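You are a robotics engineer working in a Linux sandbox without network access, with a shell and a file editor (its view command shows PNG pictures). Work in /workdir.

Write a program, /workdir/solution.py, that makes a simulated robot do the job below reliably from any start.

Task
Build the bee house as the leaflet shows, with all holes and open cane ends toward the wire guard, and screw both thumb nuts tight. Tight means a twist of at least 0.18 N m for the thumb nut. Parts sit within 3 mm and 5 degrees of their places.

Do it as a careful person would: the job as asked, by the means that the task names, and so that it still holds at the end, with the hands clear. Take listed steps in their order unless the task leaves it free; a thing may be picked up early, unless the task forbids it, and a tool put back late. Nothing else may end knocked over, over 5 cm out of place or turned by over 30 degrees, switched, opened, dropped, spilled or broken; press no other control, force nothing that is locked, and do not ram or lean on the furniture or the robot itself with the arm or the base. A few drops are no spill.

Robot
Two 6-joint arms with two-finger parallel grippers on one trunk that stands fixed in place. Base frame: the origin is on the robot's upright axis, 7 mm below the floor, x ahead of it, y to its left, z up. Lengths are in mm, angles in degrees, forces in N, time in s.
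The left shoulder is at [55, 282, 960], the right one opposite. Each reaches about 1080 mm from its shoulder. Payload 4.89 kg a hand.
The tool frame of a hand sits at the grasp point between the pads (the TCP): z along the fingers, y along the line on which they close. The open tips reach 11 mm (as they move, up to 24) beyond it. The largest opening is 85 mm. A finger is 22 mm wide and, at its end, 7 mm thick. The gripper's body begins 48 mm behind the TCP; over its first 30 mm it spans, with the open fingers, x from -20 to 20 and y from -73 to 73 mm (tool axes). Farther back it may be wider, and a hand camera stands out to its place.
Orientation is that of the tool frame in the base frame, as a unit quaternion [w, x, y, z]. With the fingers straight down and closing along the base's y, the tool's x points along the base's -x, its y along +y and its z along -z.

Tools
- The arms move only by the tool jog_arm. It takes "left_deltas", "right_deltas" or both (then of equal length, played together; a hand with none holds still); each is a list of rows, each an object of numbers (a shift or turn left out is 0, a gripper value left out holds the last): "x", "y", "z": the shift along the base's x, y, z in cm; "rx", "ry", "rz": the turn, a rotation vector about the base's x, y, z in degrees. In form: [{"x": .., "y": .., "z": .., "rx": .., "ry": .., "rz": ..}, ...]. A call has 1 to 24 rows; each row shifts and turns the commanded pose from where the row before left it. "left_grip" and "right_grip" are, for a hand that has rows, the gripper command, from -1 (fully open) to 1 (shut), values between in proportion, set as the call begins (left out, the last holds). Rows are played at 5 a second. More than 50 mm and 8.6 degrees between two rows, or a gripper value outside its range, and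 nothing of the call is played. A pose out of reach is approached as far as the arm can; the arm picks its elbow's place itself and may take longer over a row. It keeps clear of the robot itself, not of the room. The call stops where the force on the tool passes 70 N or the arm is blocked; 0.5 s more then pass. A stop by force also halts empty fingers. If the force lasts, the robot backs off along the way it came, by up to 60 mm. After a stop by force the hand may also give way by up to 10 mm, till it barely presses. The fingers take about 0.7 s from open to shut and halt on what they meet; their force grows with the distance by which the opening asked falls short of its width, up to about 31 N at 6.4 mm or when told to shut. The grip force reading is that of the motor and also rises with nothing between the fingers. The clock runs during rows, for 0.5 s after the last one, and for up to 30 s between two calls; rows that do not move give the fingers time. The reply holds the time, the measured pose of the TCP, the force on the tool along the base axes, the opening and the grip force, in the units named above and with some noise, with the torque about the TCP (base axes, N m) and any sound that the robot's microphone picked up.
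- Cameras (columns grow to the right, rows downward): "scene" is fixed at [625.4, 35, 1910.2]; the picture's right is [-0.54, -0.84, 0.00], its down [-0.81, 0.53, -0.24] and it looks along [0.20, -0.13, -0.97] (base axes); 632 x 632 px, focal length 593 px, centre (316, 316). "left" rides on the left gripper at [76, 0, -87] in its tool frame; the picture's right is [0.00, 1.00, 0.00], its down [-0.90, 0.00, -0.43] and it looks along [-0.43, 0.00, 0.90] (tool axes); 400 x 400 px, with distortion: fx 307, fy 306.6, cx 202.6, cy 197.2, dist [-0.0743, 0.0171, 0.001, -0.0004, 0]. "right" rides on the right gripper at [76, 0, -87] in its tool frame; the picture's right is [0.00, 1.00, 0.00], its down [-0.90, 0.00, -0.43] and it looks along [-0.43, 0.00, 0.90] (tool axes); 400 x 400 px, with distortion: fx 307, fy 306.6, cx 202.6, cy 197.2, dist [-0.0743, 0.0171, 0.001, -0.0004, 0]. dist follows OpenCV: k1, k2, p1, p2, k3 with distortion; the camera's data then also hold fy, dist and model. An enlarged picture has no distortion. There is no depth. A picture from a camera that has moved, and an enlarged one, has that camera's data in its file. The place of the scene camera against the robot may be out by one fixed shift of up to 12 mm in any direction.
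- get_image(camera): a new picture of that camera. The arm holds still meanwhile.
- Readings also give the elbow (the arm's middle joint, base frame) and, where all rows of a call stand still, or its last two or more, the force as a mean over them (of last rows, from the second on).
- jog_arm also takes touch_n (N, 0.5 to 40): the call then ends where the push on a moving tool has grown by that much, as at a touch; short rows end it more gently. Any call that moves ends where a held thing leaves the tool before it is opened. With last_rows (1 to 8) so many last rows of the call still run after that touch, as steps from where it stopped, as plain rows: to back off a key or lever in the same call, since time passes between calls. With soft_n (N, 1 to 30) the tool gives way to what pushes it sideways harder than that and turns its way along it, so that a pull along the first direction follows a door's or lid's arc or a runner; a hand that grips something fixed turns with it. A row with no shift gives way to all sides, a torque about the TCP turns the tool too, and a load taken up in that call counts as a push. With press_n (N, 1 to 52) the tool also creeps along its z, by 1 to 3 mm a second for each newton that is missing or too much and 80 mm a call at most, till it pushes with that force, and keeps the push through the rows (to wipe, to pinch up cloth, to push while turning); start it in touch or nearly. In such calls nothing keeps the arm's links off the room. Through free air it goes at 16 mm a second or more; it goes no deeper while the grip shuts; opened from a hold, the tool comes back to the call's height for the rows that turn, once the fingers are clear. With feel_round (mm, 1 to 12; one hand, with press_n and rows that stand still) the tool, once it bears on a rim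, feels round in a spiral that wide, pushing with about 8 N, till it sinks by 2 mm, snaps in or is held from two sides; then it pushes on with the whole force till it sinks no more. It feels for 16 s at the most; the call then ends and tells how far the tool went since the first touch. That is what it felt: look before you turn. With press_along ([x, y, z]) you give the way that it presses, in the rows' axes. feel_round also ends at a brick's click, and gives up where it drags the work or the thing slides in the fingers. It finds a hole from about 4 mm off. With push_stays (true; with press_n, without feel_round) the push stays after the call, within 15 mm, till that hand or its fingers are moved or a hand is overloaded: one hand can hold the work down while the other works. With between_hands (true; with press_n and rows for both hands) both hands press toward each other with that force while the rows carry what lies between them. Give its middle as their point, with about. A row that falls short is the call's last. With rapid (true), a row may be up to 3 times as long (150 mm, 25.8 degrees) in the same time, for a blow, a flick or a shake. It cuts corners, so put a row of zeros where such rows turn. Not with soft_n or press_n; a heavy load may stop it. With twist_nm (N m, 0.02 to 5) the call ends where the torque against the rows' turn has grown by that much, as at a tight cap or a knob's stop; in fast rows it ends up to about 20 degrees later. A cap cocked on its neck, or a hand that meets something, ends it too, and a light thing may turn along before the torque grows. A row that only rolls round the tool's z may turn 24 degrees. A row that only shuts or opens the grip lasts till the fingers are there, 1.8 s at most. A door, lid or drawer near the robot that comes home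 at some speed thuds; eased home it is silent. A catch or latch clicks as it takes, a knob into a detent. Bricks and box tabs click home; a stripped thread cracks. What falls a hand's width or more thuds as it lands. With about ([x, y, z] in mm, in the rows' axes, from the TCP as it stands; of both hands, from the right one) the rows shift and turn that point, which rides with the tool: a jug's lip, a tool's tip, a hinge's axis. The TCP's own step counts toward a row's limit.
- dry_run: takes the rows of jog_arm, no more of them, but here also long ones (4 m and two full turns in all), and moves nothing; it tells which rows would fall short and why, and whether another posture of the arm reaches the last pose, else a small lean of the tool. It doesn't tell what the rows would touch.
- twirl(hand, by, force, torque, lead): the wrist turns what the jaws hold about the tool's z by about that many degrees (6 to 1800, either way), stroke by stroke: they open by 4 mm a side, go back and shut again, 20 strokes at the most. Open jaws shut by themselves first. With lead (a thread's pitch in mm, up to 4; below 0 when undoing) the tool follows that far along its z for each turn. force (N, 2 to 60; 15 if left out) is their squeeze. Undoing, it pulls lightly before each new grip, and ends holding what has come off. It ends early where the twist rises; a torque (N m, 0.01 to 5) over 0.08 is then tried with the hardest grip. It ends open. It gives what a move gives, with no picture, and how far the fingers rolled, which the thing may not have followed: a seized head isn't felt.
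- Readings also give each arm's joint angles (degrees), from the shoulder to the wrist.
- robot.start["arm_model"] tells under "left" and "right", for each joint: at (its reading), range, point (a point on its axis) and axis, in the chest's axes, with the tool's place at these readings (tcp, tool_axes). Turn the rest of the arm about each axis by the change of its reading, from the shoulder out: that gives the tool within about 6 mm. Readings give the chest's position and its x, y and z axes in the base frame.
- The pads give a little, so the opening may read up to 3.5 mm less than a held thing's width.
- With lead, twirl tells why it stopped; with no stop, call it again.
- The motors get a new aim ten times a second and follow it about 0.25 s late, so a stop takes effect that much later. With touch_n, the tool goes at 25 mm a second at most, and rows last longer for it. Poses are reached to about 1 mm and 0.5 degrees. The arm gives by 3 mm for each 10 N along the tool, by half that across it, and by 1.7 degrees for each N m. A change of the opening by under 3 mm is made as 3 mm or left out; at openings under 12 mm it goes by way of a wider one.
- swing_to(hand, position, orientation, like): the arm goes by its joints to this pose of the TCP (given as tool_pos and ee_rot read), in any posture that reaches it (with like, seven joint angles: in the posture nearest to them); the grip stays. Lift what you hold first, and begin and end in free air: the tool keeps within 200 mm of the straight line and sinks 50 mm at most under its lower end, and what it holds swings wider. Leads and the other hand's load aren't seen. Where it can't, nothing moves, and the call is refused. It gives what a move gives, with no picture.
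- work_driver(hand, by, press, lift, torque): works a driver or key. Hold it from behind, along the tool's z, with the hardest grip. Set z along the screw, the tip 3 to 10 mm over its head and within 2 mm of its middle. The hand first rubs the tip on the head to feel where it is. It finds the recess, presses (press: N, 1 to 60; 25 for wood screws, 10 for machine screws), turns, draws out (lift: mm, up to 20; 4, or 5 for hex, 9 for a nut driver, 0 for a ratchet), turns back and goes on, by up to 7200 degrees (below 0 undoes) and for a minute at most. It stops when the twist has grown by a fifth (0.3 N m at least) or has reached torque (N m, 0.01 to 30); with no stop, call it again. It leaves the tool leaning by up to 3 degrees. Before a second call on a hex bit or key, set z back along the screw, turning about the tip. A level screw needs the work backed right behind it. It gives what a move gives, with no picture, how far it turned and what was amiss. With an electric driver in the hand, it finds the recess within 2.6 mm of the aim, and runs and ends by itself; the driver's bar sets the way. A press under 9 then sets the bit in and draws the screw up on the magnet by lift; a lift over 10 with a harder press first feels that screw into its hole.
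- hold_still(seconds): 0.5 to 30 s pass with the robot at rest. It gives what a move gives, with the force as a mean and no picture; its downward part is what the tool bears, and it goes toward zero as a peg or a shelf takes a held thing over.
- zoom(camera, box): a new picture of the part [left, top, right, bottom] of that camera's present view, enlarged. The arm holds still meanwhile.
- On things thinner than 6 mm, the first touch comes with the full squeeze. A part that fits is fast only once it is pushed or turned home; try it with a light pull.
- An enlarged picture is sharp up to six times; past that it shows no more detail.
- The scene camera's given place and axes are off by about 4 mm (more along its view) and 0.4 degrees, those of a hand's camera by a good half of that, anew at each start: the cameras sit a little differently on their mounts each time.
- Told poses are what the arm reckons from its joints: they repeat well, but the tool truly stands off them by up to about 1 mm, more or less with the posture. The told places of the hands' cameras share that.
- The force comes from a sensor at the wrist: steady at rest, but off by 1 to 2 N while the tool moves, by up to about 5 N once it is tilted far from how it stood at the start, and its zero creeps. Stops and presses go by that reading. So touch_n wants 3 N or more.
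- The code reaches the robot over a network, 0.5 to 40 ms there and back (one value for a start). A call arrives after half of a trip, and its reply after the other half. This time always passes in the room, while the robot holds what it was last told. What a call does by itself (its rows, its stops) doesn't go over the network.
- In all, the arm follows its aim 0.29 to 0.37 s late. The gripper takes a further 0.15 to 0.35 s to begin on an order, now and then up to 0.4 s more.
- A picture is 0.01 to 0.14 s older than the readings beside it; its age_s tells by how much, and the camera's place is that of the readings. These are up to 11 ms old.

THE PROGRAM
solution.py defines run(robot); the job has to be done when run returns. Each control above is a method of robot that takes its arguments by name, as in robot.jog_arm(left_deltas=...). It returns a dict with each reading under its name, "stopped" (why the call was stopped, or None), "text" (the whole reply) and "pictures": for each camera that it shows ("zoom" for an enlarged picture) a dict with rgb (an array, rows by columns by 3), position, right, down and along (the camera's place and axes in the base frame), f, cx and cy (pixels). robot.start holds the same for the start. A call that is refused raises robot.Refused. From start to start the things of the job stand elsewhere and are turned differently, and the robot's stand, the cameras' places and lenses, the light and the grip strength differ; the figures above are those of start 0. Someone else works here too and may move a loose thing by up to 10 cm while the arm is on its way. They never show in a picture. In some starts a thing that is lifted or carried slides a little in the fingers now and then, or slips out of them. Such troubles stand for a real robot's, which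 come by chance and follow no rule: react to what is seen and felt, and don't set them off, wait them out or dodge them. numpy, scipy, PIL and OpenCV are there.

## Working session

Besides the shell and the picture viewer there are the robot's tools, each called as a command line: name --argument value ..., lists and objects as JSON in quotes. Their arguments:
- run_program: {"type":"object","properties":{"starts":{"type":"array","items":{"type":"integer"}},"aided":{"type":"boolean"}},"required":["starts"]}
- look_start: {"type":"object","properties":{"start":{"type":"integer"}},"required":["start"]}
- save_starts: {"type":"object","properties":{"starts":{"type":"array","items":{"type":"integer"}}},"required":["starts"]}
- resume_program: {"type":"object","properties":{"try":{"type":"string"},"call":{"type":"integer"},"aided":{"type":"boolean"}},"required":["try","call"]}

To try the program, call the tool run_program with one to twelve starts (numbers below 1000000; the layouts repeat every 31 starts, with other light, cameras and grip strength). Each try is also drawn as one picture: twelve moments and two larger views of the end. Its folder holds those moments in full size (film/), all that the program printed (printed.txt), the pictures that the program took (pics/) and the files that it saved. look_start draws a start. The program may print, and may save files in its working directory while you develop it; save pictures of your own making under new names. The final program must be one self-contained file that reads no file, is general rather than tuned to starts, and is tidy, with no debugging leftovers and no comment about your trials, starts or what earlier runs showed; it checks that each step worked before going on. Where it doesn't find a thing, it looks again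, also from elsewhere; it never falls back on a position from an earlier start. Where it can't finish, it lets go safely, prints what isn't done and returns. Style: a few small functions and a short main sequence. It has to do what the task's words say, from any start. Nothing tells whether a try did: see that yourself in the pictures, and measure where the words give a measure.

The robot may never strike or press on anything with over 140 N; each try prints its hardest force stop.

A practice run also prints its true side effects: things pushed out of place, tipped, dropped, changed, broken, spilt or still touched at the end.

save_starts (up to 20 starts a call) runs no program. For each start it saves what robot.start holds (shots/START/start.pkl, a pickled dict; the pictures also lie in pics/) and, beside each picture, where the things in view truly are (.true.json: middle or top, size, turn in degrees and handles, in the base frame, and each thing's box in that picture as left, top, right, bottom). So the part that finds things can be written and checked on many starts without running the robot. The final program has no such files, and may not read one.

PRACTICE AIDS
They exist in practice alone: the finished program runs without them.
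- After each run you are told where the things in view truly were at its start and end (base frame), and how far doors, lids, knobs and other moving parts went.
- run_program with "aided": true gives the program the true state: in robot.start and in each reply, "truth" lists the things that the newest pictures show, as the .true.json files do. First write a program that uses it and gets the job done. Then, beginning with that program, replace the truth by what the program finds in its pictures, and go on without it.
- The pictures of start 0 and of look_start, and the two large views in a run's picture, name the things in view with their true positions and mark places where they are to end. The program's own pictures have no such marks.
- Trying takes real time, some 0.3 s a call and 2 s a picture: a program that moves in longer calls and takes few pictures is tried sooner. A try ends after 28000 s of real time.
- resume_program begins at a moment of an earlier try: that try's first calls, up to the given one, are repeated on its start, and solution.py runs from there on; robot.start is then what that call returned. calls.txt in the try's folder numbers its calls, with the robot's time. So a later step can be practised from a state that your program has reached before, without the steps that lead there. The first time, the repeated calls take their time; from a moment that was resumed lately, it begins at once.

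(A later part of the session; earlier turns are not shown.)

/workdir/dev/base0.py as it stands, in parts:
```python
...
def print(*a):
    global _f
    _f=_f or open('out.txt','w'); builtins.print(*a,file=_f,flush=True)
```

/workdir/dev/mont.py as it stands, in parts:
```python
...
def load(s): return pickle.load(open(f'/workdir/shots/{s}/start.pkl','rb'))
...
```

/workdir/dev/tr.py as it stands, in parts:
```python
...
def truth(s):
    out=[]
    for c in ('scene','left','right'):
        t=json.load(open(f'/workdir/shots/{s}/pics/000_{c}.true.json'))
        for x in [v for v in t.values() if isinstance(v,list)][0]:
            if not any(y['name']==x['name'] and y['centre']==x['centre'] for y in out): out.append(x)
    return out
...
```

```bash
cd /workdir && cat src/20_kit.py && cat src/30_vision.py
```

```text
# ------------------------------------------------------------------------------------- the kit
# A part's frame is that of the finished house: x along the ridge, y toward the back panel, z up.
# Its origin is in the middle of the underside; that of a cane is in the middle of its axis.

ROD_X, ROD_TOP = 91.0, 177.6
FLOOR_TOP, SLOT_Y, SLOT_BOTTOM = 24.0, 58.0, 12.0
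ROOF_TOP, NUT_TOP, PANEL_TOP = 42.0, 15.3, 110.4
COLOURS = {  # lowest and highest hue, lowest and highest saturation
    "red": (-15, 12, 0.3, 1), "wood": (10, 42, 0.2, 0.8), "yellow": (36, 62, 0.45, 1), "brass": (34, 70, 0.22, 1),
    "cane": (34, 68, 0.15, 0.75), "straw": (12, 68, 0.15, 0.8), "green": (80, 175, 0.17, 1),
    "blue": (192, 232, 0.3, 1), "paper": (0, 360, 0, 0.17)}


def spots(colour, xs, ys, zs):
    return [(colour, point) for point in product(xs, ys, zs)]


class Thing:
    """A shape with spots of known colour on it, and its pose T once it has been found."""

    def __init__(self, name, kind, shape, coloured, twin=()):
        self.name, self.kind, self.shape, self.T = name, kind, shape, None
        self.colours = np.array([list(COLOURS).index(colour) for colour, _ in coloured], int)
        self.spots = np.array([point for _, point in coloured], float)
        self.twins = [np.eye(4), *twin]
        self.seat = None

    @property
    def middle(self):
        return placed(self.T, self.shape.middle)


def pegs(end, centres, gaps, top):
    starts, ends = np.r_[-end, centres + gaps / 2], np.r_[centres - gaps / 2, end]
    return [box(x0, x1, 31 * s, 41 * s, 0, top) for x0, x1 in zip(starts, ends) for s in SIDES]


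def make_floor():
    slots = [box(-95.7, 95.7, s * SLOT_Y - 5.1, s * SLOT_Y + 5.1, FLOOR_TOP, 0)[:4] for s in SIDES]
    rods = [((s * ROD_X, 0, FLOOR_TOP - 5), (s * ROD_X, 0, ROD_TOP - 1), 3.0) for s in SIDES]
    shape = Shape([box(-115, 115, -75, 75, 0, FLOOR_TOP)], rods, slots)
    coloured = spots("wood", (-108, -70, -25, 25, 70, 108), (-69, -40, -14, 14, 40, 69), [FLOOR_TOP])
    return Thing("floor", "floor", shape, coloured, [turn(z=180)])


def make_tray(colour, height, count, pitch, width, peg_top):
    nests = (np.arange(count) - (count - 1) / 2) * pitch
    solids = [box(-102, 102, -50, 50, 0, 8), box(-90, 90, 46.5, 50, 0, 17), *pegs(80, nests, width + 1.2, peg_top)]
    solids += [box(80 * s, 102 * s, -50, 50, 0, height) for s in SIDES]
    shape = Shape(solids, marks=[ring((s * ROD_X, 0, height), 3.95) for s in SIDES])
    coloured = spots(colour, (-94, 94), (-43, -25, 25, 43), [height]) + spots(colour, (-50, 0, 50), (-15, 15), [8])
    tray = Thing(f"{colour} tray", "tray", shape, coloured)
    tray.nests = nests
    return tray


def make_block():
    holes = [ring((x, -45, z), 3.8, 1, 12) for x, z in product((-16, 0, 16), (9.5, 24.5))]
    coloured = spots("wood", (-20, 0, 20), (-39, -13, 13, 39), (0, 34)) + spots("wood", (-26, 26), (-35, 0, 35), (12, 22))
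    return Thing("drilled block", "block", Shape([box(-26, 26, -45, 45, 0, 34)], marks=holes), coloured,
                 [shift(z=34) @ turn(y=180)])


def make_cane(name, radius):
    shape = Shape(cylinders=[((0, -45, 0), (0, 37, 0), radius), ((0, 37, 0), (0, 45, 0), radius)])
    bands = [("cane", y) for y in (-40, -20, 0, 15, 30)] + [("green", y) for y in (40, 42)]
    return Thing(name, "cane", shape, [(c, point) for c, y in bands for point in ring((0, y, 0), radius, 1, 12)])


def make_panel(name, open_frame):
    solids, wires = [box(-95, 95, -4.5, 4.5, 0, PANEL_TOP)], []
    if open_frame:
        solids = [box(-95, 95, -4.5, 4.5, *z) for z in ((0, 16), (100.4, PANEL_TOP))]
        solids += [box(83 * s, 95 * s, -4.5, 4.5, 0, PANEL_TOP) for s in SIDES]
        wires = [np.array([(-80, 0, z), (80, 0, z)]) for z in (37.5, 58.5, 79.5)]
    coloured = spots("wood", (-85, -45, 0, 45, 85), [0], (0, PANEL_TOP)) + spots("wood", (-89, 89), (-4.5, 4.5), (30, 55, 80))
    coloured += spots("wood", (-60, 0, 60), (-4.5, 4.5), (6, 104))
    return Thing(name, "panel", Shape(solids, marks=wires), coloured, [turn(z=180)])


def make_roof():
    solids = [prism([(-85, 0), (85, 0), (85, 7), (15, 28), (-15, 28), (-85, 7)], 0, -120, 120),
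              box(-120, 120, -15, 15, 0, ROOF_TOP)]
    shape = Shape(solids, marks=[ring((s * ROD_X, 0, ROOF_TOP), 3.9) for s in SIDES])
    xs = (-112, -60, 0, 60, 112)
    coloured = spots("red", xs, (-78, 78), (0, 9.2)) + spots("red", xs, [0], (0, ROOF_TOP))
    return Thing("roof", "roof", shape, coloured, [turn(z=180)])


def make_nut():
    shape = Shape(cylinders=[((0, 0, 5.3), (0, 0, NUT_TOP), 13.85), ((0, 0, 0), (0, 0, 5.3), 7.5)],
                  marks=[ring((0, 0, z), 4.0) for z in (0, NUT_TOP)])
    return Thing("thumb nut", "nut", shape, [("brass", p) for z in (5.3, NUT_TOP) for p in ring((0, 0, z), 10, 2, 8)])


def make_rack():
    solids = [box(-151, 151, -50, 50, 0, 6), *pegs(152, np.arange(-4, 5) * 33.0, 19.5, 11)]
    coloured = spots("straw", np.linspace(-145, 145, 11), (-44, 44), [6]) + spots("cane", np.arange(-4, 5) * 33, (-25, 25), [15])
    return Thing("cane rack", "holder", Shape(solids), coloured, [turn(z=180)])


def make_stand():
    coloured = spots("wood", (-100, -50, 0, 50, 100), (-35, 35), [20]) + spots("wood", (-80, 0, 80), (-22, 22), [114])
    return Thing("panel stand", "holder", Shape([box(-105, 105, -40, 40, 0, 20)]), coloured, [turn(z=180)])


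def make_leaflet():
    sheet = [("paper", (x, 0.5 * s, 0.866 * s)) for x, s in product((-204, -100, 0, 100, 204), (5, 100, 200, 294))]
    return Thing("leaflet", "holder", Shape([prism([(0, 0), (150, 260), (150, 0)], 0, -210, 210)]), sheet)


# -------------------------------------------------------------------------------------- vision

ON_TABLE = np.array([8, 8, 0.01, 0.001, 0.001, 6])
COARSE, FINE = (5, 3, 2, 1.2), (2.5, 1.5, 0.8, 0.6)


class Mount:
    """How a camera truly sits, against its told place."""

    def __init__(self):
        self.T = np.eye(4)


class View:
    """One picture, with its camera and the things that may hide each other in it."""

    def __init__(self, picture, mount, things):
        self.mount, self.things, self.f = mount, things, picture["f"]
        self.centre = np.array([picture["cx"], picture["cy"]]) - 0.5
        self.told = shift(*picture["position"])
        self.told[:3, :3] = Rotation.from_matrix(np.c_[picture["right"], picture["down"], picture["along"]]).as_matrix()
        self.image = cv2.GaussianBlur(picture["rgb"].astype("f4"), (0, 0), 0.8)
        self.size = np.array(self.image.shape[1::-1])
        hue, saturation, value = cv2.split(cv2.cvtColor(self.image, cv2.COLOR_RGB2HSV))
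        self.masks = np.array([((hue - h0) % 360 <= h1 - h0) & (saturation >= s0) & (saturation <= s1) & (value > 25)
                               for h0, h1, s0, s1 in COLOURS.values()])
        self.masks[-1] &= value > 0.8 * np.percentile(value, 98)
        self.gaps = self.edge_distances()

    def edge_distances(self):
        """For each of 12 directions, how far each pixel is from an edge that runs that way."""
        dx, dy = cv2.Sobel(self.image, -1, 1, 0), cv2.Sobel(self.image, -1, 0, 1)
        across = np.degrees(np.arctan2(2 * (dx * dy).sum(2), (dx * dx - dy * dy).sum(2))) / 2
        edge = cv2.Canny(self.image.astype("u1"), 22, 45, L2gradient=True) > 0
        away = [~(edge & (abs((across - way) % 180 - 90) < 20)) for way in range(0, 180, 15)]
        return np.array([cv2.distanceTransform(a.astype("u1"), cv2.DIST_L2, 3) for a in away])

    @property
    def T(self):
        return self.told @ self.mount.T

    def pixels(self, points):
        """The pixels of points, and the size of a pixel at each."""
        q = placed(inv(self.T), points)
        scale = np.maximum(q[..., 2], 1) / self.f
        return q[..., :2] / scale[..., None] + self.centre, scale

    def ways(self, edges):
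        return unit(self.pixels(edges[:, :3] + 0.1 * edges[:, 3:])[0] - self.pixels(edges[:, :3])[0])

    def inside(self, pixels, border=4):
        return ((pixels >= border) & (pixels < self.size - 1 - border)).all(-1)

    def read(self, maps, layers, points, outside):
        pixels = self.pixels(points)[0]
        u, v = np.moveaxis(np.clip(pixels + 0.5, 0, self.size - 1).astype(int), -1, 0)
        return np.where(self.inside(pixels, 0), maps[layers, v, u], outside)

    def shows(self, points, thing, own_margin=None):
        shown = self.inside(self.pixels(points)[0])
        for other in self.things:
            if other is not thing and other.T is not None:
                shown[shown] = ~hidden_by(other, points[shown], self.T[:3, 3], 2 if other.kind == "robot" else 0.3)
        if own_margin is not None:
            shown[shown] = ~hidden_by(thing, points[shown], self.T[:3, 3], own_margin)
        return shown


def hidden_by(thing, points, eye, margin):
    rays = unit(points - eye)
    hidden = norm(np.cross(rays, thing.middle - eye), axis=1) < thing.shape.radius + 3
    if hidden.any():
        back = inv(thing.T)
        hidden[hidden] = thing.shape.hides(placed(back, points[hidden]), placed(back, eye), margin)
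    return hidden


def placed_edges(T, edges):
    return np.c_[placed(T, edges[:, :3]), edges[:, 3:] @ T[:3, :3].T]


class Sight:
    """The edges of one thing in one view, and where the picture has them."""

    def __init__(self, view, thing):
        self.view, self.thing = view, thing
        edges = thing.shape.outline(placed(inv(thing.T), view.T[:3, 3]))
        self.edges = edges[view.shows(placed(thing.T, edges[:, :3]), thing)]
        self.trust = np.where(self.edges[:, 2] < thing.shape.low[2] + 0.1, 0.3, 1.0)

    def match(self, reach):
        """Look across each edge for the nearest strong change of colour, about reach mm far."""
        edges = placed_edges(self.thing.T, self.edges)
        pixels, scale = self.view.pixels(edges[:, :3])
        way = self.view.ways(edges)
        self.normal, self.width = way[:, ::-1] * [1, -1], max(1.5, reach / np.median(scale))
        steps = np.arange(-2 * self.width - 1, 2 * self.width + 1.1, 0.5)
        line = pixels[:, None] + self.normal[:, None] * steps[:, None]
        colour = np.mean([cv2.remap(self.view.image, (line + k * way[:, None]).astype("f4"), None, cv2.INTER_CUBIC,
                                    borderMode=cv2.BORDER_REPLICATE) for k in (-1.2, 0, 1.2)], axis=0)
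        slope = norm(colour[:, 2:] - colour[:, :-2], axis=2)
        before, here, after = slope[:, :-2], slope[:, 1:-1], slope[:, 2:]
        merit = ((here > before) & (here >= after) & (here > 5)) * here * np.exp(-0.5 * (steps[2:-2] / self.width) ** 2)
        best = np.arange(len(edges)), merit.argmax(1)
        fine = 0.25 * (before - after)[best] / np.minimum((before - 2 * here + after)[best], -1e-6)
        self.found = merit[best] > 0
        self.target = pixels + self.normal * (self.found * (steps[2:-2][best[1]] + fine))[:, None]

    def misses(self):
        """How many pixels each edge point is off, and how that grows as the point shifts."""
        points = placed(self.thing.T, self.edges[:, :3])
        pixels, scale = self.view.pixels(points)
        depth = -((pixels - self.view.centre) * self.normal).sum(1) / self.view.f
        growth = np.c_[self.normal, depth] / scale[:, None] @ self.view.T[:3, :3].T
        return ((pixels - self.target) * self.normal).sum(1), points, growth, scale

    def hits(self):
        miss, _, _, scale = self.misses()
        return self.found & (abs(miss) < np.maximum(1.0, 0.6 / scale))


def fit(pairs, freedoms, reaches=FINE):
    """Move things and camera mounts till the edges of the (view, thing) pairs match the pictures.

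    A freedom is (bodies that move as one, the frame they move in, the likely size of the move).
    Returns for each visible edge point whether the picture has an edge there."""
    sights = [sight for sight in (Sight(*pair) for pair in pairs) if len(sight.edges) > 5]
    stiffness = np.concatenate([spread for _, _, spread in freedoms]) ** -2.0
    total = np.zeros(len(stiffness))
    for reach, softness in product(reaches, (0.9, 0.5, 0.35)):
        H, b = np.diag(stiffness), stiffness * total
        for sight in sights:
            if softness == 0.9:
                sight.match(reach)
            miss, points, growth, scale = sight.misses()
            J = np.hstack([((sight.thing in bodies) - (sight.view.mount in bodies))
                           * levers(sight.view.T if frame is None else frame, points, growth)
                           for bodies, frame, _ in freedoms])
            weight = sight.found * sight.trust / (1 + (miss / (softness * sight.width)) ** 2) ** 2 / (1 + (0.4 / scale) ** 2)
            H, b = H + J.T @ (J * weight[:, None]), b + J.T @ (weight * miss)
        change = -np.linalg.solve(H, b)
        total += change
        for (bodies, frame, _), step in zip(freedoms, change.reshape(-1, 6)):
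            move = shift(*step[:3]) @ turn(*step[3:])
            for body in bodies:
                body.T = body.T @ move if frame is None else frame @ move @ inv(frame) @ body.T
    return np.concatenate([sight.hits() for sight in sights] + [np.zeros(3, bool)])


def levers(frame, points, growth):
    return np.c_[growth @ frame[:3, :3], np.radians(np.cross(points - frame[:3, 3], growth) @ frame[:3, :3])]


def put(things, T):
    """Move things as one, so that the first comes to the pose T."""
    move = T @ inv(things[0].T)
    for thing in things:
        thing.T = move @ thing.T


def features(things, T, eye):
    """Some edge points and coloured spots that the eye would see with the first thing at T."""
    move = T @ inv(things[0].T)
    eye = placed(inv(move), eye)
    edges = np.vstack([placed_edges(t.T, t.shape.contours(placed(inv(t.T), eye))) for t in things])
    edges = edges[::1 + len(edges) // 260]
    points = np.vstack([edges[:, :3]] + [placed(t.T, t.spots) for t in things])
    shown = ~np.any([hidden_by(t, points, eye, -0.5) for t in things], axis=0)
    lines, dots = shown[:len(edges)], shown[len(edges):]
    colours = np.concatenate([t.colours for t in things])
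    return placed_edges(move, edges[lines]), placed(move, points[len(edges):][dots]), colours[dots]


def guesses(view, things, poses, shifts, slack):
    """Score the things at each pose and shift by colours and edges; the best shift of each pose."""
    found, middle = [], shifts.mean(0)
    for T in poses:
        edges, dots, colours = features(things, T, view.T[:3, 3] - middle)
        if len(edges) == 0 or len(dots) == 0:
            continue
        tint = view.read(view.masks, colours, dots + shifts[:, None], 0.5).mean(1)
        likely = np.flatnonzero(tint > max(0.55, tint.max() - 0.25))
        if len(likely):
            there = placed_edges(shift(*middle), edges)
            ways = np.round(bearing(view.ways(there).T) / 15).astype(int) % 12
            gaps = view.read(view.gaps, ways, edges[:, :3] + shifts[likely, None], 999) * view.pixels(there[:, :3])[1]
            score = tint[likely] ** 2 * np.maximum(0, 1 - gaps / slack).mean(1)
            found.append((score.max(), shift(*shifts[likely[score.argmax()]]) @ T))
    return found


def best_guess(view, things, found, spread=ON_TABLE, count=4):
    """Fit the best few guesses, leave the things at the best of those and return its merit."""
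    tried, fitted, corners = [], [(0.0, things[0].T)], things[0].shape.corners
    for _, T in sorted(found, key=lambda guess: -guess[0]):
        if len(tried) < count and all(abs(placed(T, corners) - other).max() > 10 for other in tried):
            tried.append(placed(T, corners))
            put(things, T)
            hits = fit([(view, t) for t in things], [(things, shift(*things[0].middle), spread)], COARSE)
            fitted.append((hits.sum() / (len(hits) + 10) * tint_of(view, things) ** 2, things[0].T))
    merit, T = max(fitted, key=lambda guess: guess[0])
    put(things, T)
    return merit


def tint_of(view, things):
    """The share of the things' visible spots that have the right colour."""
    right = [np.zeros(0)]
    for thing in things:
        points = placed(thing.T, thing.spots)
        shown = view.shows(points, thing, -0.5)
        right.append(view.read(view.masks, thing.colours[shown], points[shown], 0))
    return np.concatenate(right).sum() / max(4, sum(map(len, right)))


def grid(xs, ys, z=0.0):
    return np.array([(x, y, z) for x in xs for y in ys], float)


def search_table(view, things, table, rests=(np.eye(4),), spread=ON_TABLE):
    """Search all of the table that the view shows, outside the things that are known already."""
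    first = things[0]
    step = 3 if first.kind in ("nut", "cane") else 5
    places = grid(np.arange(450, 1300, step), np.arange(-950, 950, step), table)
    tops = places + UP * np.median(first.spots[:, 2] - first.shape.low[2])
    likely = view.read(view.masks, np.bincount(first.colours).argmax(), tops, 0) > 0
    if first.name == "leaflet":
        likely |= view.read(view.masks, -1, places + [20, 0, 30], 0) > 0
    for other in view.things:
        if other not in things and other.T is not None:
            likely[likely] = ~hidden_by(other, tops[likely], view.T[:3, 3], 4)
    places = places[likely]
    yaws = [0] if first.kind == "nut" else np.arange(-180, 0 if first.kind != "cane" else 180, 4)
    poses = [turn(z=yaw) @ shift(z=-placed(rest, first.shape.corners)[:, 2].min()) @ rest for rest in rests for yaw in yaws]
    cells = np.unique(places // 200, axis=0, return_inverse=True)[1].ravel()
    found = [g for cell in set(cells) if (cells == cell).sum() > 6 for g in guesses(view, things, poses, places[cells == cell], 8)]
    return best_guess(view, things, found, spread)
```

```bash
cd /workdir && cat dev/lib.py dev/coarse.py dev/base0.py dev/show.py dev/tile.py && cat solution.py | tail -60
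```

```text
import sys,glob,pickle,time; sys.path.insert(0,'/workdir/dev')
exec(compile(''.join(open(f).read() for f in sorted(glob.glob('/workdir/src/*.py'))),'/workdir/tmp/all.py','exec'))
open('/workdir/tmp/all.py','w').write(''.join(open(f).read() for f in sorted(glob.glob('/workdir/src/*.py'))))
from tr import truth; from mont import load
from show import grid as tiles, last
np.set_printoptions(suppress=True,precision=2,linewidth=200)
def overlay(view,things,size=800):
    k=size/view.size[0]; im=cv2.resize(view.image,(size,size),interpolation=cv2.INTER_CUBIC).clip(0,255).astype('u1')
    for t in things:
        if t.T is None: continue
        s=Sight(view,t)
        if len(s.edges)<3: continue
        s.match(.8)
        for q,h in zip(view.pixels(placed(t.T,s.edges[:,:3]))[0],s.hits()): cv2.circle(im,tuple((((q+.5)*k-.5)*16).astype(int)),20,(0,255,255) if h else (255,0,255),-1,cv2.LINE_AA,4)
    return im
from lib import *
out={};ims=[]
for s in eval(sys.argv[1]):
    t0=time.time(); p=load(s)['pictures']['scene']; TH=[]; v=View(p,Mount(),TH); T=truth(s); res=[]
    G=[[make_leaflet()],[make_roof()],[make_tray('green',44,2,72,52,17)],[make_tray('yellow',30,4,35,18,15.5)],[make_tray('blue',25,5,29,13,14.5)],[make_floor()],
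       [make_rack()]+[make_cane('c',7.8) for i in range(9)],[make_stand(),make_panel('p',0),make_panel('p',0)],[make_block()],[make_block()],[make_nut()],[make_nut()]]
    for g in G:
        g[0].T=np.eye(4)
        for i,t in enumerate(g[1:]): t.T=shift(33*(i-4),0,13.8) if t.kind=='cane' else shift(0,44*i-22,6)
        m=search_table(v,g,740); TH+=g; res.append('%s %.2f'%(g[0].name[:5],m))
        if m<.25:
            for t in g: t.T=None
    print(s,' '.join(res),'%.1fs'%(time.time()-t0),flush=True)
    out[s]=[(t.name,t.T) for t in TH]; ims.append(overlay(v,TH))
    pickle.dump(out[s],open(f'/workdir/tmp/coarse{s}.pkl','wb')); cv2.imwrite(f'/workdir/tmp/coarse{s}.png',ims[-1][...,::-1])
import time, pickle, os
import cv2
import numpy as np
from scipy.spatial.transform import Rotation as Rot
def unit(v): return np.asarray(v,float)/np.linalg.norm(v)
def rot(v): return Rot.from_rotvec(v,degrees=True).as_matrix()
def pose(p=(0,0,0),R=np.eye(3)):
    T=np.eye(4);T[:3,:3]=R;T[:3,3]=p;return T
DOWN=np.diag([-1.,1,-1])
def rv(R): return Rot.from_matrix(R).as_rotvec(degrees=True)
class Arm:
    def __init__(s,robot,name):
        s.robot,s.name=robot,name; s.read(robot.start); s.cmd=s.T.copy(); s.pics=[]
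    def read(s,r):
        n=s.name; w,x,y,z=r[n+'_ee_rot']
        s.T=pose(r[n+'_tool_pos'],Rot.from_quat([x,y,z,w]).as_matrix()); s.r=r
        s.F=np.array(r[n+'_ft_force']); s.M=np.array(r[n+'_ft_torque']); s.w=r[n+'_grip_width']; s.q=r[n+'_joint angles']
    def jog(s,rows,grip=None,**k):
        a={s.name+'_deltas':[dict(zip(('x','y','z','rx','ry','rz'),map(float,(*np.array(r[:3])/10,*r[3:])))) for r in rows]}
        if grip is not None: a[s.name+'_grip']=float(np.clip(1-2*grip/85,-1,1))
        t=time.time(); r=s.robot.jog_arm(**a,**k); s.read(r); s.dt=time.time()-t
        return r
    def go(s,T,step=40,turn=8,wait=0,**k):
        d=T[:3,3]-s.T[:3,3]; w=rv(T[:3,:3]@s.T[:3,:3].T)
        n=int(max(1,np.ceil(max(np.linalg.norm(d)/step,np.linalg.norm(w)/turn))))
        rows=[np.r_[d,w]/n]*n+[np.zeros(6)]*wait
        for i in range(0,len(rows),24):
            r=s.jog(rows[i:i+24],**k)
            if r['stopped']: break
        print(s.name,'go',T[:3,3].round(1),'err',(s.T[:3,3]-T[:3,3]).round(2),rv(s.T[:3,:3]@T[:3,:3].T).round(2),'F',s.F,'M',s.M,'w',s.w,r[s.name+'_grasp_force'],'t',r['time'],'real %.1f'%s.dt,r['stopped'])
        return r
    def grip(s,w,n=1): 
        r=s.jog([np.zeros(6)]*n,grip=w); print('grip',w,s.w,r[s.name+'_grasp_force'],s.F,s.T[:3,3],r['time']); return r
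LOG=[]
def snap(robot,cam,box=None,arms=(),tag=''):
    t=time.time()
    r=robot.zoom(camera=cam,box=[float(b) for b in box]) if box is not None else robot.get_image(camera=cam)
    p=dict(r['pictures']['zoom' if box is not None else cam]); p['cam']=cam; p['tag']=tag; p['truth']=r.get('truth')
    p['arms']={a.name:(a.T.copy(),a.w,a.q) for a in arms}
    LOG.append(p); print('snap',len(LOG)-1,cam,tag,p['rgb'].shape,'real %.1f'%(time.time()-t))
    return p
def save(): pickle.dump(LOG,open('log.pkl','wb'))
def proj(p,P):
    Q=np.asarray(P,float)-p['position']; d=Q@p['along']
    return np.stack([Q@p['right']/d*p['f']+p['cx'],Q@p['down']/d*p['f']+p['cy']],-1)
CAMP=np.array([76,0,-87.]); CAMR=np.array([[0,-.9026,-.4305],[1,0,0],[0,-.4305,.9026]])
def box_for(robot,arm,P,rad):
    if arm=='scene':
        p=robot.start['pictures']['scene']; uv=proj(p,P); h=rad*p['f']/((P-p['position'])@p['along']); N=632
    else:
        C=arm.T@pose(CAMP,CAMR); q=C[:3,:3].T@(np.array(P)-C[:3,3]); x=q[:2]/q[2]; uv=x*(1-.0743*(x@x))*307+[202.6,197.2]; h=rad*307/q[2]; N=400
    h=min(h,N/2); uv=np.clip(uv,h,N-h)
    return [uv[0]-h,uv[1]-h,uv[0]+h,uv[1]+h]
def shot(robot,arm,P,rad,A,tag):
    return snap(robot,arm if arm=='scene' else arm.name,box_for(robot,arm,np.array(P,float),rad),A,tag)
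import builtins
_f=None
def print(*a):
    global _f
    _f=_f or open('out.txt','w'); builtins.print(*a,file=_f,flush=True)
import sys,pickle,cv2,numpy as np,glob
def last(): return sorted(glob.glob('/workdir/runs/*'))[-1]
def grid(ims,out,cols,size,tags=None):
    o=[]
    for k,i in enumerate(ims):
        i=cv2.resize(np.ascontiguousarray(i),(size,size),interpolation=cv2.INTER_CUBIC if size>i.shape[0] else cv2.INTER_AREA)
        if tags: cv2.putText(i,tags[k],(4,16),0,.5,(255,255,0),1)
        o.append(i)
    while len(o)%cols: o.append(np.zeros_like(o[0]))
    cv2.imwrite(out,np.vstack([np.hstack(o[k:k+cols]) for k in range(0,len(o),cols)])[...,::-1])
if __name__=='__main__':
    d=last() if sys.argv[1]=='-' else glob.glob(f'/workdir/runs/{sys.argv[1]}_*')[0]
    L=pickle.load(open(d+'/log.pkl','rb'))
    ks=[int(a) for a in sys.argv[4:]] or range(len(L))
    grid([L[k]['rgb'] for k in ks],'/workdir/tmp/a.png',int(sys.argv[2]),int(sys.argv[3]),[f"{k} {L[k]['tag']}" for k in ks])
import sys,cv2,numpy as np,glob
def tile(files,out,cols=3,size=None):
    ims=[cv2.imread(f) for f in files]
    size=size or max(i.shape[0] for i in ims)
    o=[]
    for f,i in zip(files,ims):
        i=cv2.resize(i,(size,size),interpolation=cv2.INTER_CUBIC if size>i.shape[0] else cv2.INTER_AREA)
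        cv2.putText(i,f.split('/')[-1][:-4],(4,16),0,.5,(0,255,255),1); o.append(i)
    while len(o)%cols: o.append(np.zeros_like(o[0]))
    cv2.imwrite(out,np.vstack([np.hstack(o[k:k+cols]) for k in range(0,len(o),cols)]))
if __name__=='__main__':
    tile(sys.argv[4:],sys.argv[1],int(sys.argv[2]),int(sys.argv[3]))
    def go(s,T,step=40,turn=8,wait=0,**k):
        d=T[:3,3]-s.T[:3,3]; w=rv(T[:3,:3]@s.T[:3,:3].T)
        n=int(max(1,np.ceil(max(np.linalg.norm(d)/step,np.linalg.norm(w)/turn))))
        rows=[np.r_[d,w]/n]*n+[np.zeros(6)]*wait
        for i in range(0,len(rows),24):
            r=s.jog(rows[i:i+24],**k)
            if r['stopped']: break
        print(s.name,'go',T[:3,3].round(1),'err',(s.T[:3,3]-T[:3,3]).round(2),rv(s.T[:3,:3]@T[:3,:3].T).round(2),'F',s.F,'M',s.M,'w',s.w,r[s.name+'_grasp_force'],'t',r['time'],'real %.1f'%s.dt,r['stopped'])
        return r
    def grip(s,w,n=1): 
        r=s.jog([np.zeros(6)]*n,grip=w); print('grip',w,s.w,r[s.name+'_grasp_force'],s.F,s.T[:3,3],r['time']); return r
LOG=[]
def snap(robot,cam,box=None,arms=(),tag=''):
    t=time.time()
    r=robot.zoom(camera=cam,box=[float(b) for b in box]) if box is not None else robot.get_image(camera=cam)
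    p=dict(r['pictures']['zoom' if box is not None else cam]); p['cam']=cam; p['tag']=tag; p['truth']=r.get('truth')
    p['arms']={a.name:(a.T.copy(),a.w,a.q) for a in arms}
    LOG.append(p); print('snap',len(LOG)-1,cam,tag,p['rgb'].shape,'real %.1f'%(time.time()-t))
    return p
def save(): pickle.dump(LOG,open('log.pkl','wb'))
def proj(p,P):
    Q=np.asarray(P,float)-p['position']; d=Q@p['along']
    return np.stack([Q@p['right']/d*p['f']+p['cx'],Q@p['down']/d*p['f']+p['cy']],-1)
CAMP=np.array([76,0,-87.]); CAMR=np.array([[0,-.9026,-.4305],[1,0,0],[0,-.4305,.9026]])
def box_for(robot,arm,P,rad):
    if arm=='scene':
        p=robot.start['pictures']['scene']; uv=proj(p,P); h=rad*p['f']/((P-p['position'])@p['along']); N=632
    else:
        C=arm.T@pose(CAMP,CAMR); q=C[:3,:3].T@(np.array(P)-C[:3,3]); x=q[:2]/q[2]; uv=x*(1-.0743*(x@x))*307+[202.6,197.2]; h=rad*307/q[2]; N=400
    h=min(h,N/2); uv=np.clip(uv,h,N-h)
    return [uv[0]-h,uv[1]-h,uv[0]+h,uv[1]+h]
def shot(robot,arm,P,rad,A,tag):
    return snap(robot,arm if arm=='scene' else arm.name,box_for(robot,arm,np.array(P,float),rad),A,tag)
import builtins
_f=None
def print(*a):
    global _f
    _f=_f or open('out.txt','w'); builtins.print(*a,file=_f,flush=True)
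Z=lambda a:rot([0,0,a]); Y=lambda a:rot([0,-a,0])
TZ=747.3
def run(robot):
    L,R=Arm(robot,'left'),Arm(robot,'right'); A=(L,R)
    R.go(pose([700,-60,1000],Z(90)@DOWN),grip=20)
    L.go(pose([700,120,1090],Z(-90)@Y(64.5)@DOWN))
    shot(robot,L,[700,-60,1010],45,A,'back'); shot(robot,L,[700,-60,1055],90,A,'back')
    R.go(pose([700,-60,1000],DOWN))
    shot(robot,L,[700,-60,1010],45,A,'side'); shot(robot,L,[685,-60,1060],95,A,'side')
    R.go(pose([700,-560,930],DOWN))
    for w in (20,45):
        R.grip(w); shot(robot,R,R.T[:3,3]+[0,0,-8],w/2+22,A,'own')
    R.grip(20)
    L.go(pose([500,400,1000],DOWN))
    for yaw,depths in ((90,(3,5,7,10,14,19,25,32,40,48,60,75,90)),(0,(1,3,6,15,30,40,48,60,80,100))):
        R.go(pose([560,-420,800],Z(yaw)@DOWN)); x=605
        for d in depths:
            R.go(pose([x,-420,R.T[2,3]],Z(yaw)@DOWN)); R.go(pose([x,-420,TZ+24.3-d],Z(yaw)@DOWN))
            r=R.jog([[1.5,0,0,0,0,0]]*24,touch_n=4); print('PROBE',yaw,d,'depth %.1f x %.1f'%(TZ+24.3-R.T[2,3],R.T[0,3]),R.F[0],bool(r['stopped']))
            x=R.T[0,3]-(16 if d<80 else 50)
    R.go(pose([500,-420,R.T[2,3]],DOWN))
    save()
```

```bash
cd /workdir && export OMP_NUM_THREADS=1 OPENBLAS_NUM_THREADS=1 && python dev/tile.py tmp/a.png 2 800 tmp/coarse0.png tmp/coarse2.png tmp/coarse5.png tmp/coarse9.png; cat dev/tr.py; python - <<'E'
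import sys; sys.path.insert(0,'dev')
from lib import *
import json
print(truth(0))
s=load(0)
print(s.keys())
print(json.dumps(s['arm_model'],default=lambda a:np.asarray(a).tolist())[:3000])
E
```

```text
import json,pickle,numpy as np
def truth(s):
    out=[]
    for c in ('scene','left','right'):
        t=json.load(open(f'/workdir/shots/{s}/pics/000_{c}.true.json'))
        for x in [v for v in t.values() if isinstance(v,list)][0]:
            if not any(y['name']==x['name'] and y['centre']==x['centre'] for y in out): out.append(x)
    return out
if __name__=='__main__':
  names=set()
  for s in range(40):
    T=truth(s)
    names|={(x['name'],tuple(x['size'])) for x in T}
    f=lambda x:'(%4d %4d %4d)'%(x['centre'][0],x['centre'][1],x['yaw'])
    g=lambda n,h=None:' '.join(f(x) for x in T if x['name']==n and (h is None or x['size'][2]==h))
    cs=sorted([x for x in T if 'cane' in x['name']],key=lambda x:-x['centre'][1])
    print('%2d'%s,'F',g('bee house floor'),'G',g('nest tray',44),'Y',g('nest tray',30),'B',g('nest tray',25),'bl',g('drilled block'),'P',g('back panel'),'C',f(cs[0]),f(cs[-1]),''.join(('T' if 'thick' in x['name'] else 't')+('+' if x['yaw']>0 else '-') for x in cs))
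  print(names)
  for s in range(40):
    d=pickle.load(open(f'/workdir/shots/{s}/start.pkl','rb'));p=d['pictures']['scene'];l=d['pictures']['left']
    print(s,p['position'],p['along'],p['f'],p['rgb'].shape,p.get('dist'),'|',d['left_tool_pos'],d['right_tool_pos'],d['left_ee_rot'],d['right_ee_rot'],l['f'],l['cx'],l['cy'],l['position']-d['left_tool_pos'],l['along'],d['chest position'])
[{'name': 'bee house floor', 'centre': [912.0, -150.0, 836.0], 'size': [230.0, 150.0, 177.0], 'yaw': 90.0, 'tilt': 0, 'foot_top_z': [747.0, 925.0], 'box': [249, 228, 385, 350]}, {'name': 'nest tray', 'centre': [867.0, 122.0, 769.0], 'size': [204.0, 100.0, 44.0], 'yaw': -86.0, 'tilt': 0, 'foot_top_z': [747.0, 791.0], 'box': [150, 325, 270, 432]}, {'name': 'drilled block', 'centre': [727.0, -415.0, 764.0], 'size': [52.0, 90.0, 34.0], 'yaw': -97.0, 'tilt': 0, 'foot_top_z': [747.0, 781.0], 'box': [454, 266, 502, 320]}, {'name': 'drilled block', 'centre': [700.0, -532.0, 764.0], 'size': [52.0, 90.0, 34.0], 'yaw': -97.0, 'tilt': 0, 'foot_top_z': [747.0, 781.0], 'box': [508, 247, 558, 300]}, {'name': 'nest tray', 'centre': [1042.0, 167.0, 762.0], 'size': [204.0, 100.0, 30.0], 'yaw': 1.0, 'tilt': 0, 'foot_top_z': [747.0, 777.0], 'box': [99, 261, 197, 374]}, {'name': 'thick bamboo cane', 'centre': [725.0, -81.0, 762.0], 'size': [18.0, 90.0, 18.0], 'yaw': -86.0, 'tilt': 11, 'foot_top_z': [752.0, 773.0], 'box': [323, 363, 357, 405]}, {'name': 'thick bamboo cane', 'centre': [729.0, -147.0, 762.0], 'size': [18.0, 90.0, 18.0], 'yaw': -86.0, 'tilt': 11, 'foot_top_z': [752.0, 773.0], 'box': [350, 343, 385, 385]}, {'name': 'thick bamboo cane', 'centre': [733.0, -213.0, 762.0], 'size': [18.0, 90.0, 18.0], 'yaw': 94.0, 'tilt': 11, 'foot_top_z': [752.0, 773.0], 'box': [376, 323, 411, 365]}, {'name': 'thick bamboo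 cane', 'centre': [737.0, -282.0, 762.0], 'size': [18.0, 90.0, 18.0], 'yaw': -86.0, 'tilt': 11, 'foot_top_z': [752.0, 773.0], 'box': [404, 304, 439, 344]}, {'name': 'nest tray', 'centre': [735.0, 101.0, 760.0], 'size': [204.0, 100.0, 25.0], 'yaw': -84.0, 'tilt': 0, 'foot_top_z': [747.0, 772.0], 'box': [197, 377, 315, 487]}, {'name': 'thin bamboo cane', 'centre': [723.0, -51.0, 760.0], 'size': [13.0, 90.0, 13.0], 'yaw': -86.0, 'tilt': 9, 'foot_top_z': [752.0, 767.0], 'box': [311, 373, 344, 414]}, {'name': 'thin bamboo cane', 'centre': [727.0, -117.0, 760.0], 'size': [13.0, 90.0, 13.0], 'yaw': 94.0, 'tilt': 9, 'foot_top_z': [752.0, 767.0], 'box': [338, 353, 371, 393]}, {'name': 'thin bamboo cane', 'centre': [731.0, -183.0, 760.0], 'size': [13.0, 90.0, 13.0], 'yaw': -86.0, 'tilt': 9, 'foot_top_z': [752.0, 767.0], 'box': [365, 333, 398, 373]}, {'name': 'thin bamboo cane', 'centre': [735.0, -249.0, 760.0], 'size': [13.0, 90.0, 13.0], 'yaw': -86.0, 'tilt': 9, 'foot_top_z': [752.0, 767.0], 'box': [391, 314, 424, 354]}, {'name': 'thin bamboo cane', 'centre': [739.0, -315.0, 760.0], 'size': [13.0, 90.0, 13.0], 'yaw': -86.0, 'tilt': 9, 'foot_top_z': [752.0, 767.0], 'box': [417, 296, 450, 334]}, {'name': 'back panel', 'centre': [953.0, 354.0, 809.0], 'size': [190.0, 9.0, 110.0], 'yaw': 27.0, 'tilt': 0, 'foot_top_z': [753.0, 864.0], 'box': [18, 371, 127, 433]}]
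dict_keys(['stopped', 'text', 'time', 'left_tool_pos', 'left_ee_rot', 'left_ft_force', 'left_ft_torque', 'left_grip_width', 'left_grasp_force', 'left_joint angles', 'left_elbow', 'right_tool_pos', 'right_ee_rot', 'right_ft_force', 'right_ft_torque', 'right_grip_width', 'right_grasp_force', 'right_joint angles', 'right_elbow', 'chest position', 'chest axes', 'pictures', 'arm_model'])
{"left": {"at": [2.14, 23.41, 0.0, 81.58, 104.97, 89.97, 2.15], "range": [[-170.0, 170.0], [-95.0, 112.0], [0.0, 0.0], [2.0, 164.0], [-66.0, 273.0], [-170.0, 170.0], [-175.0, 175.0]], "point": [[60.0, 420.0, 0.0], [54.8, 282.1, 0.0], [54.8, 282.1, 0.0], [228.5, 406.7, 390.0], [606.9, 392.5, 288.6], [602.2, 265.6, 288.6], [702.1, 261.8, 188.6]], "axis": [[0.0, 0.0, -1.0], [0.0374, 0.9993, 0.0], [0.0, 0.0, 0.0], [0.0374, 0.9993, 0.0], [-0.0374, -0.9993, 0.0], [0.9993, -0.0374, -0.0003], [0.0003, 0.0005, 1.0]], "slides": [false, false, false, false, false, false, false], "tcp": [702.0, 261.8, 46.5], "tool_axes": [[-1.0, -0.0002, 0.0003], [-0.0002, 1.0, -0.0005], [-0.0003, -0.0005, -1.0]]}, "right": {"at": [-5.28, 0.93, 0.0, 104.39, 105.36, 90.0, -5.29], "range": [[-170.0, 170.0], [-95.0, 112.0], [0.0, 0.0], [2.0, 164.0], [-66.0, 273.0], [-170.0, 170.0], [-175.0, 175.0]], "point": [[60.0, -420.0, 0.0], [72.7, -282.6, 0.0], [72.7, -282.6, 0.0], [67.5, -413.7, 424.9], [444.0, -448.5, 321.4], [455.7, -322.0, 321.4], [555.3, -331.2, 221.5]], "axis": [[0.0, 0.0, 1.0], [0.0921, 0.9958, 0.0], [0.0, 0.0, 0.0], [0.0921, 0.9958, 0.0], [-0.0921, -0.9958, 0.0], [-0.9958, 0.0921, -0.0007], [0.0007, -0.0001, -1.0]], "slides": [false, false, false, false, false, false, false], "tcp": [555.4, -331.2, 79.4], "tool_axes": [[-1.0, -0.0001, -0.0007], [-0.0001, 1.0, -0.0001], [0.0007, -0.0001, -1.0]]}}
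```

View /workdir/tmp/a.png

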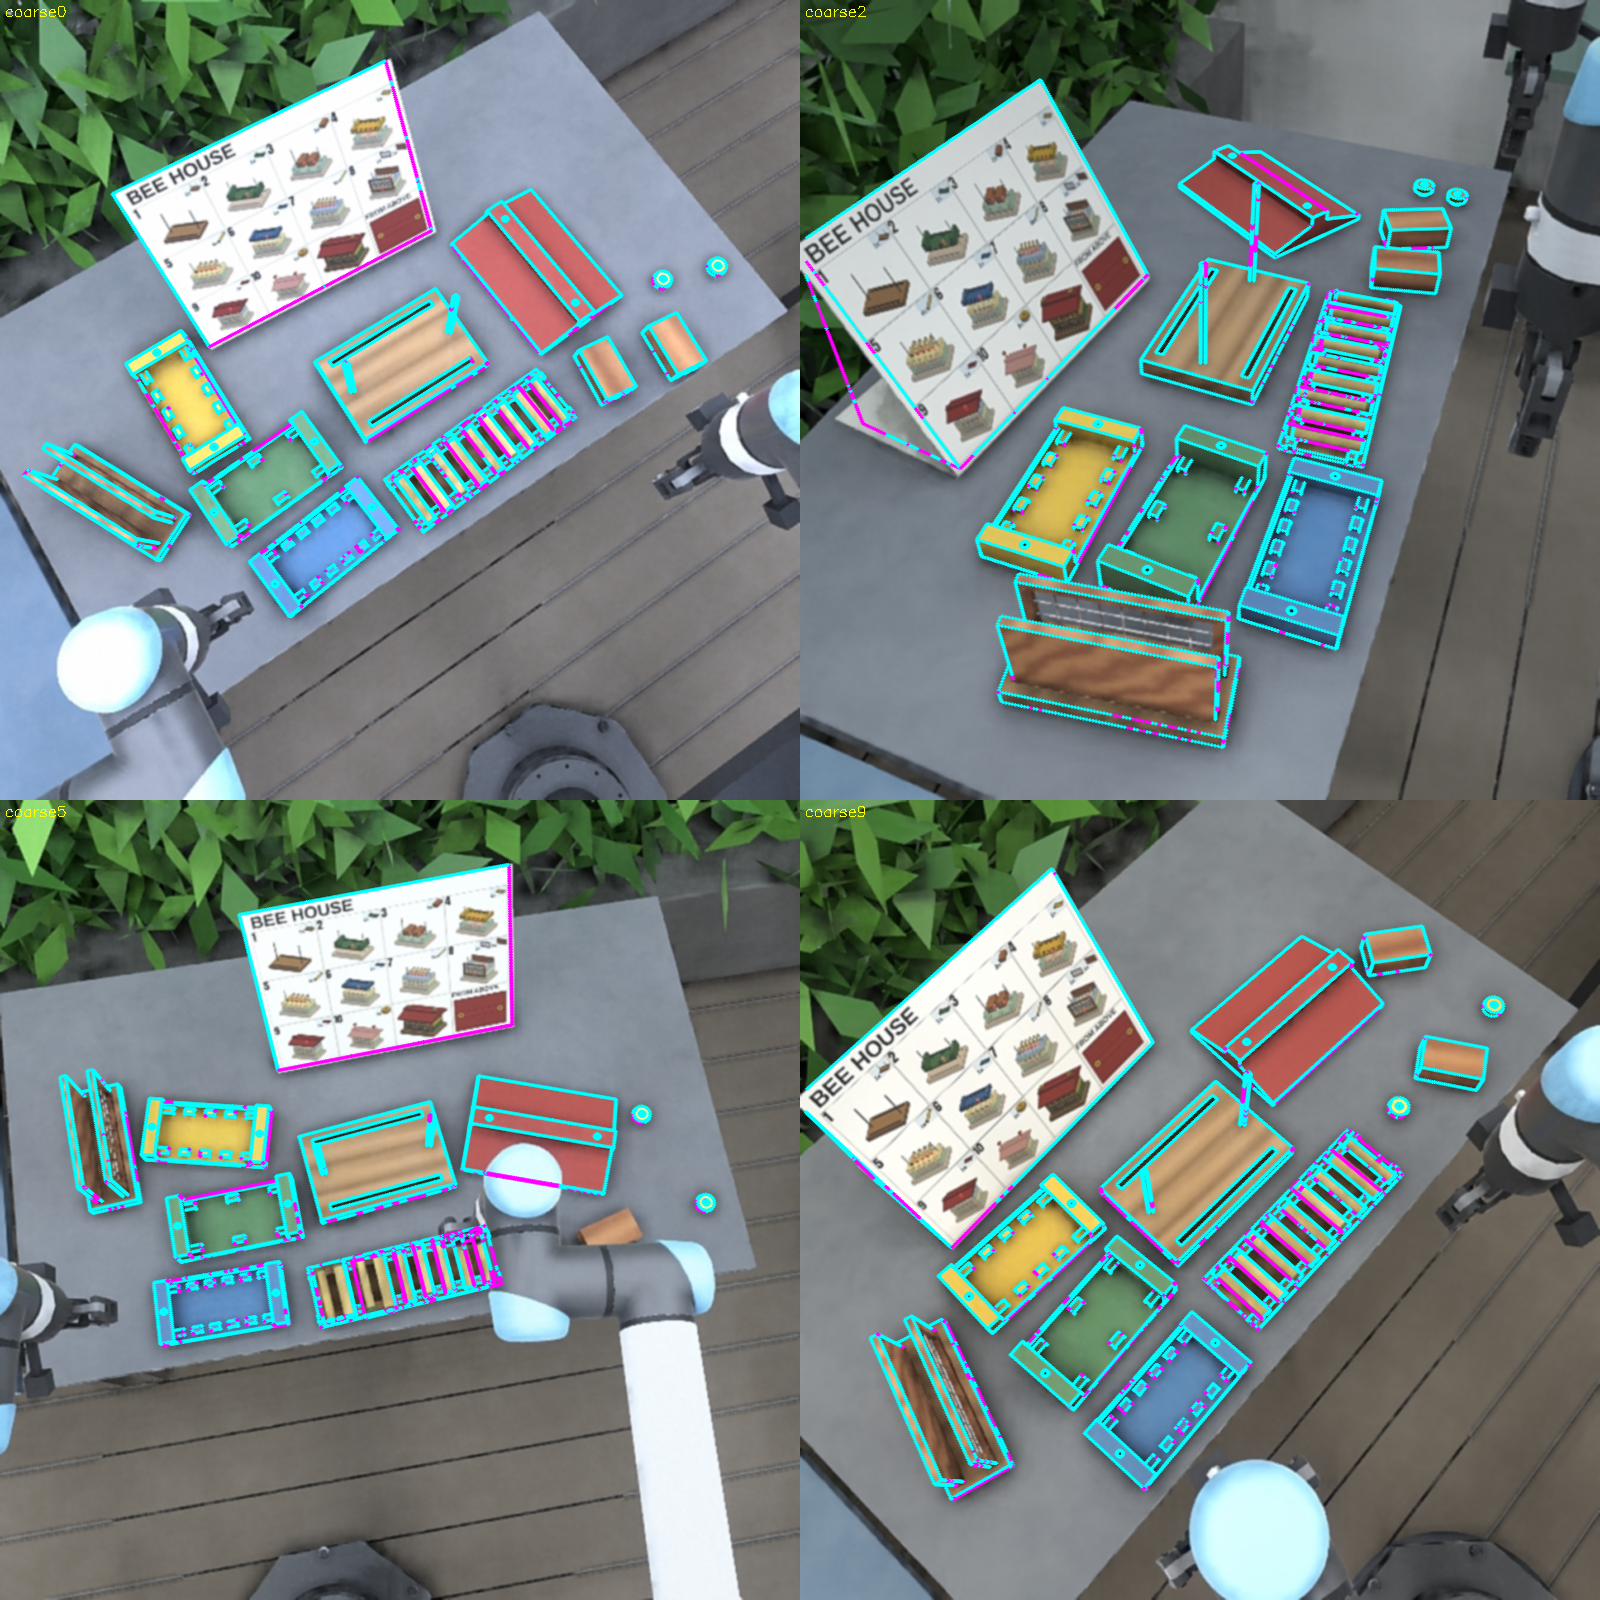

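```bash
cd /workdir && export OMP_NUM_THREADS=1 OPENBLAS_NUM_THREADS=1 && python - <<'E'
import sys; sys.path.insert(0,'dev')
from lib import *
L=np.array([[*load(s)['left_tool_pos'],*load(s)['right_tool_pos'],*load(s)['left_ee_rot'],*load(s)['right_ee_rot'],*load(s)['pictures']['scene']['position']] for s in range(40)])
print(L.min(0));print(L.max(0))
s=load(3)
for k,p in s['pictures'].items(): print(k,{a:(b if a!='rgb' else b.shape) for a,b in p.items()})
print({tuple(load(s)['pictures']['scene'].keys()) for s in range(40)})
log=pickle.load(open('runs/006_start0/log.pkl','rb'))
print([(i,p['cam'][0],p['tag']) for i,p in enumerate(log)])
E
python dev/show.py 009 3 500
```

```text
[ 513.4   34.6  981.6  512.  -451.5  974.6   -0.    -0.     1.    -0.    -0.    -0.     1.    -0.   341.5 -610.3 1448.7]
[ 701.9  457.5 1094.9  696.2  -84.8 1099.1    0.     0.     1.     0.     0.     0.     1.     0.   725.8  719.1 2278.5]
scene {'position': array([ 579.3,  187.6, 1909.2]), 'right': array([-0.39, -0.92,  0.  ]), 'down': array([-0.9 ,  0.39, -0.21]), 'along': array([ 0.19, -0.08, -0.98]), 'f': 569.1, 'cx': 316.0, 'cy': 316.0, 'age_s': 0.104, 'rgb': (632, 632, 3)}
right {'position': array([ 564. ,  -89.4, 1072.3]), 'right': array([0., 1., 0.]), 'down': array([ 0.9 , -0.  ,  0.43]), 'along': array([ 0.43,  0.  , -0.9 ]), 'f': 307.0, 'cx': 202.6, 'cy': 197.2, 'fy': 306.6, 'dist': array([-0.07,  0.02,  0.  , -0.  ,  0.  ]), 'model': 'radial', 'age_s': 0.046, 'rgb': (400, 400, 3)}
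left {'position': array([ 496.4,  457.9, 1121.3]), 'right': array([-0.01,  1.  , -0.  ]), 'down': array([0.9 , 0.01, 0.43]), 'along': array([ 0.43,  0.  , -0.9 ]), 'f': 307.0, 'cx': 202.6, 'cy': 197.2, 'fy': 306.6, 'dist': array([-0.07,  0.02,  0.  , -0.  ,  0.  ]), 'model': 'radial', 'age_s': 0.043, 'rgb': (400, 400, 3)}
{('position', 'right', 'down', 'along', 'f', 'cx', 'cy', 'age_s', 'rgb')}
[(0, 's', 'all'), (1, 's', 'floor'), (2, 's', 'rodL'), (3, 's', 'rodR'), (4, 's', 'green'), (5, 's', 'yellow'), (6, 's', 'blue'), (7, 's', 'rack'), (8, 's', 'block0'), (9, 's', 'block1'), (10, 's', 'panels'), (11, 's', 'roof'), (12, 's', 'nut0'), (13, 's', 'nut1'), (14, 's', 'cane0'), (15, 's', 'cane1'), (16, 'r', 'all'), (17, 'r', 'block0'), (18, 'r', 'block1'), (19, 'r', 'nut0'), (20, 'r', 'roof'), (21, 'r', 'all'), (22, 'r', 'block0'), (23, 'r', 'block1'), (24, 'r', 'nut0'), (25, 'r', 'nut1'), (26, 'r', 'roof'), (27, 'r', 'all'), (28, 'r', 'rack'), (29, 'r', 'cane0'), (30, 'r', 'cane1'), (31, 'r', 'floor'), (32, 'r', 'all'), (33, 'r', 'floor'), (34, 'r', 'rodL'), (35, 'r', 'rodR'), (36, 'r', 'all'), (37, 'r', 'rack'), (38, 'r', 'cane0'), (39, 'r', 'cane1'), (40, 'r', 'all'), (41, 'r', 'floor'), (42, 'r', 'rodL'), (43, 'r', 'rodR'), (44, 'r', 'all'), (45, 'r', 'floor'), (46, 'r', 'rodL'), (47, 'r', 'rodR'), (48, 'r', 'green'), (49, 'r', 'all'), (50, 'r', 'roof'), (51, 'r', 'all'), (52, 'r', 'roof'), (53, 'r', 'all'), (54, 'r', 'nut0'), (55, 'r', 'nut1'), (56, 'r', 'all'), (57, 'r', 'roof'), (58, 'r', 'nut0'), (59, 'r', 'block0'), (60, 'r', 'block1'), (61, 'r', 'all'), (62, 'r', 'rack'), (63, 'r', 'cane0'), (64, 'r', 'cane1'), (65, 'r', 'block0'), (66, 'l', 'all'), (67, 'l', 'blue'), (68, 'l', 'green'), (69, 'l', 'yellow'), (70, 'l', 'all'), (71, 'l', 'blue'), (72, 'l', 'green'),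 (73, 'l', 'all'), (74, 'l', 'green'), (75, 'l', 'yellow'), (76, 'l', 'all'), (77, 'l', 'yellow'), (78, 'l', 'all'), (79, 'l', 'floor'), (80, 'l', 'rodL'), (81, 'l', 'rodR'), (82, 'l', 'all'), (83, 'l', 'green'), (84, 'l', 'blue'), (85, 'l', 'all'), (86, 'l', 'panels'), (87, 'l', 'all'), (88, 'l', 'panels'), (89, 'l', 'all'), (90, 'l', 'panels'), (91, 'l', 'all'), (92, 'l', 'green'), (93, 'l', 'blue')]
```

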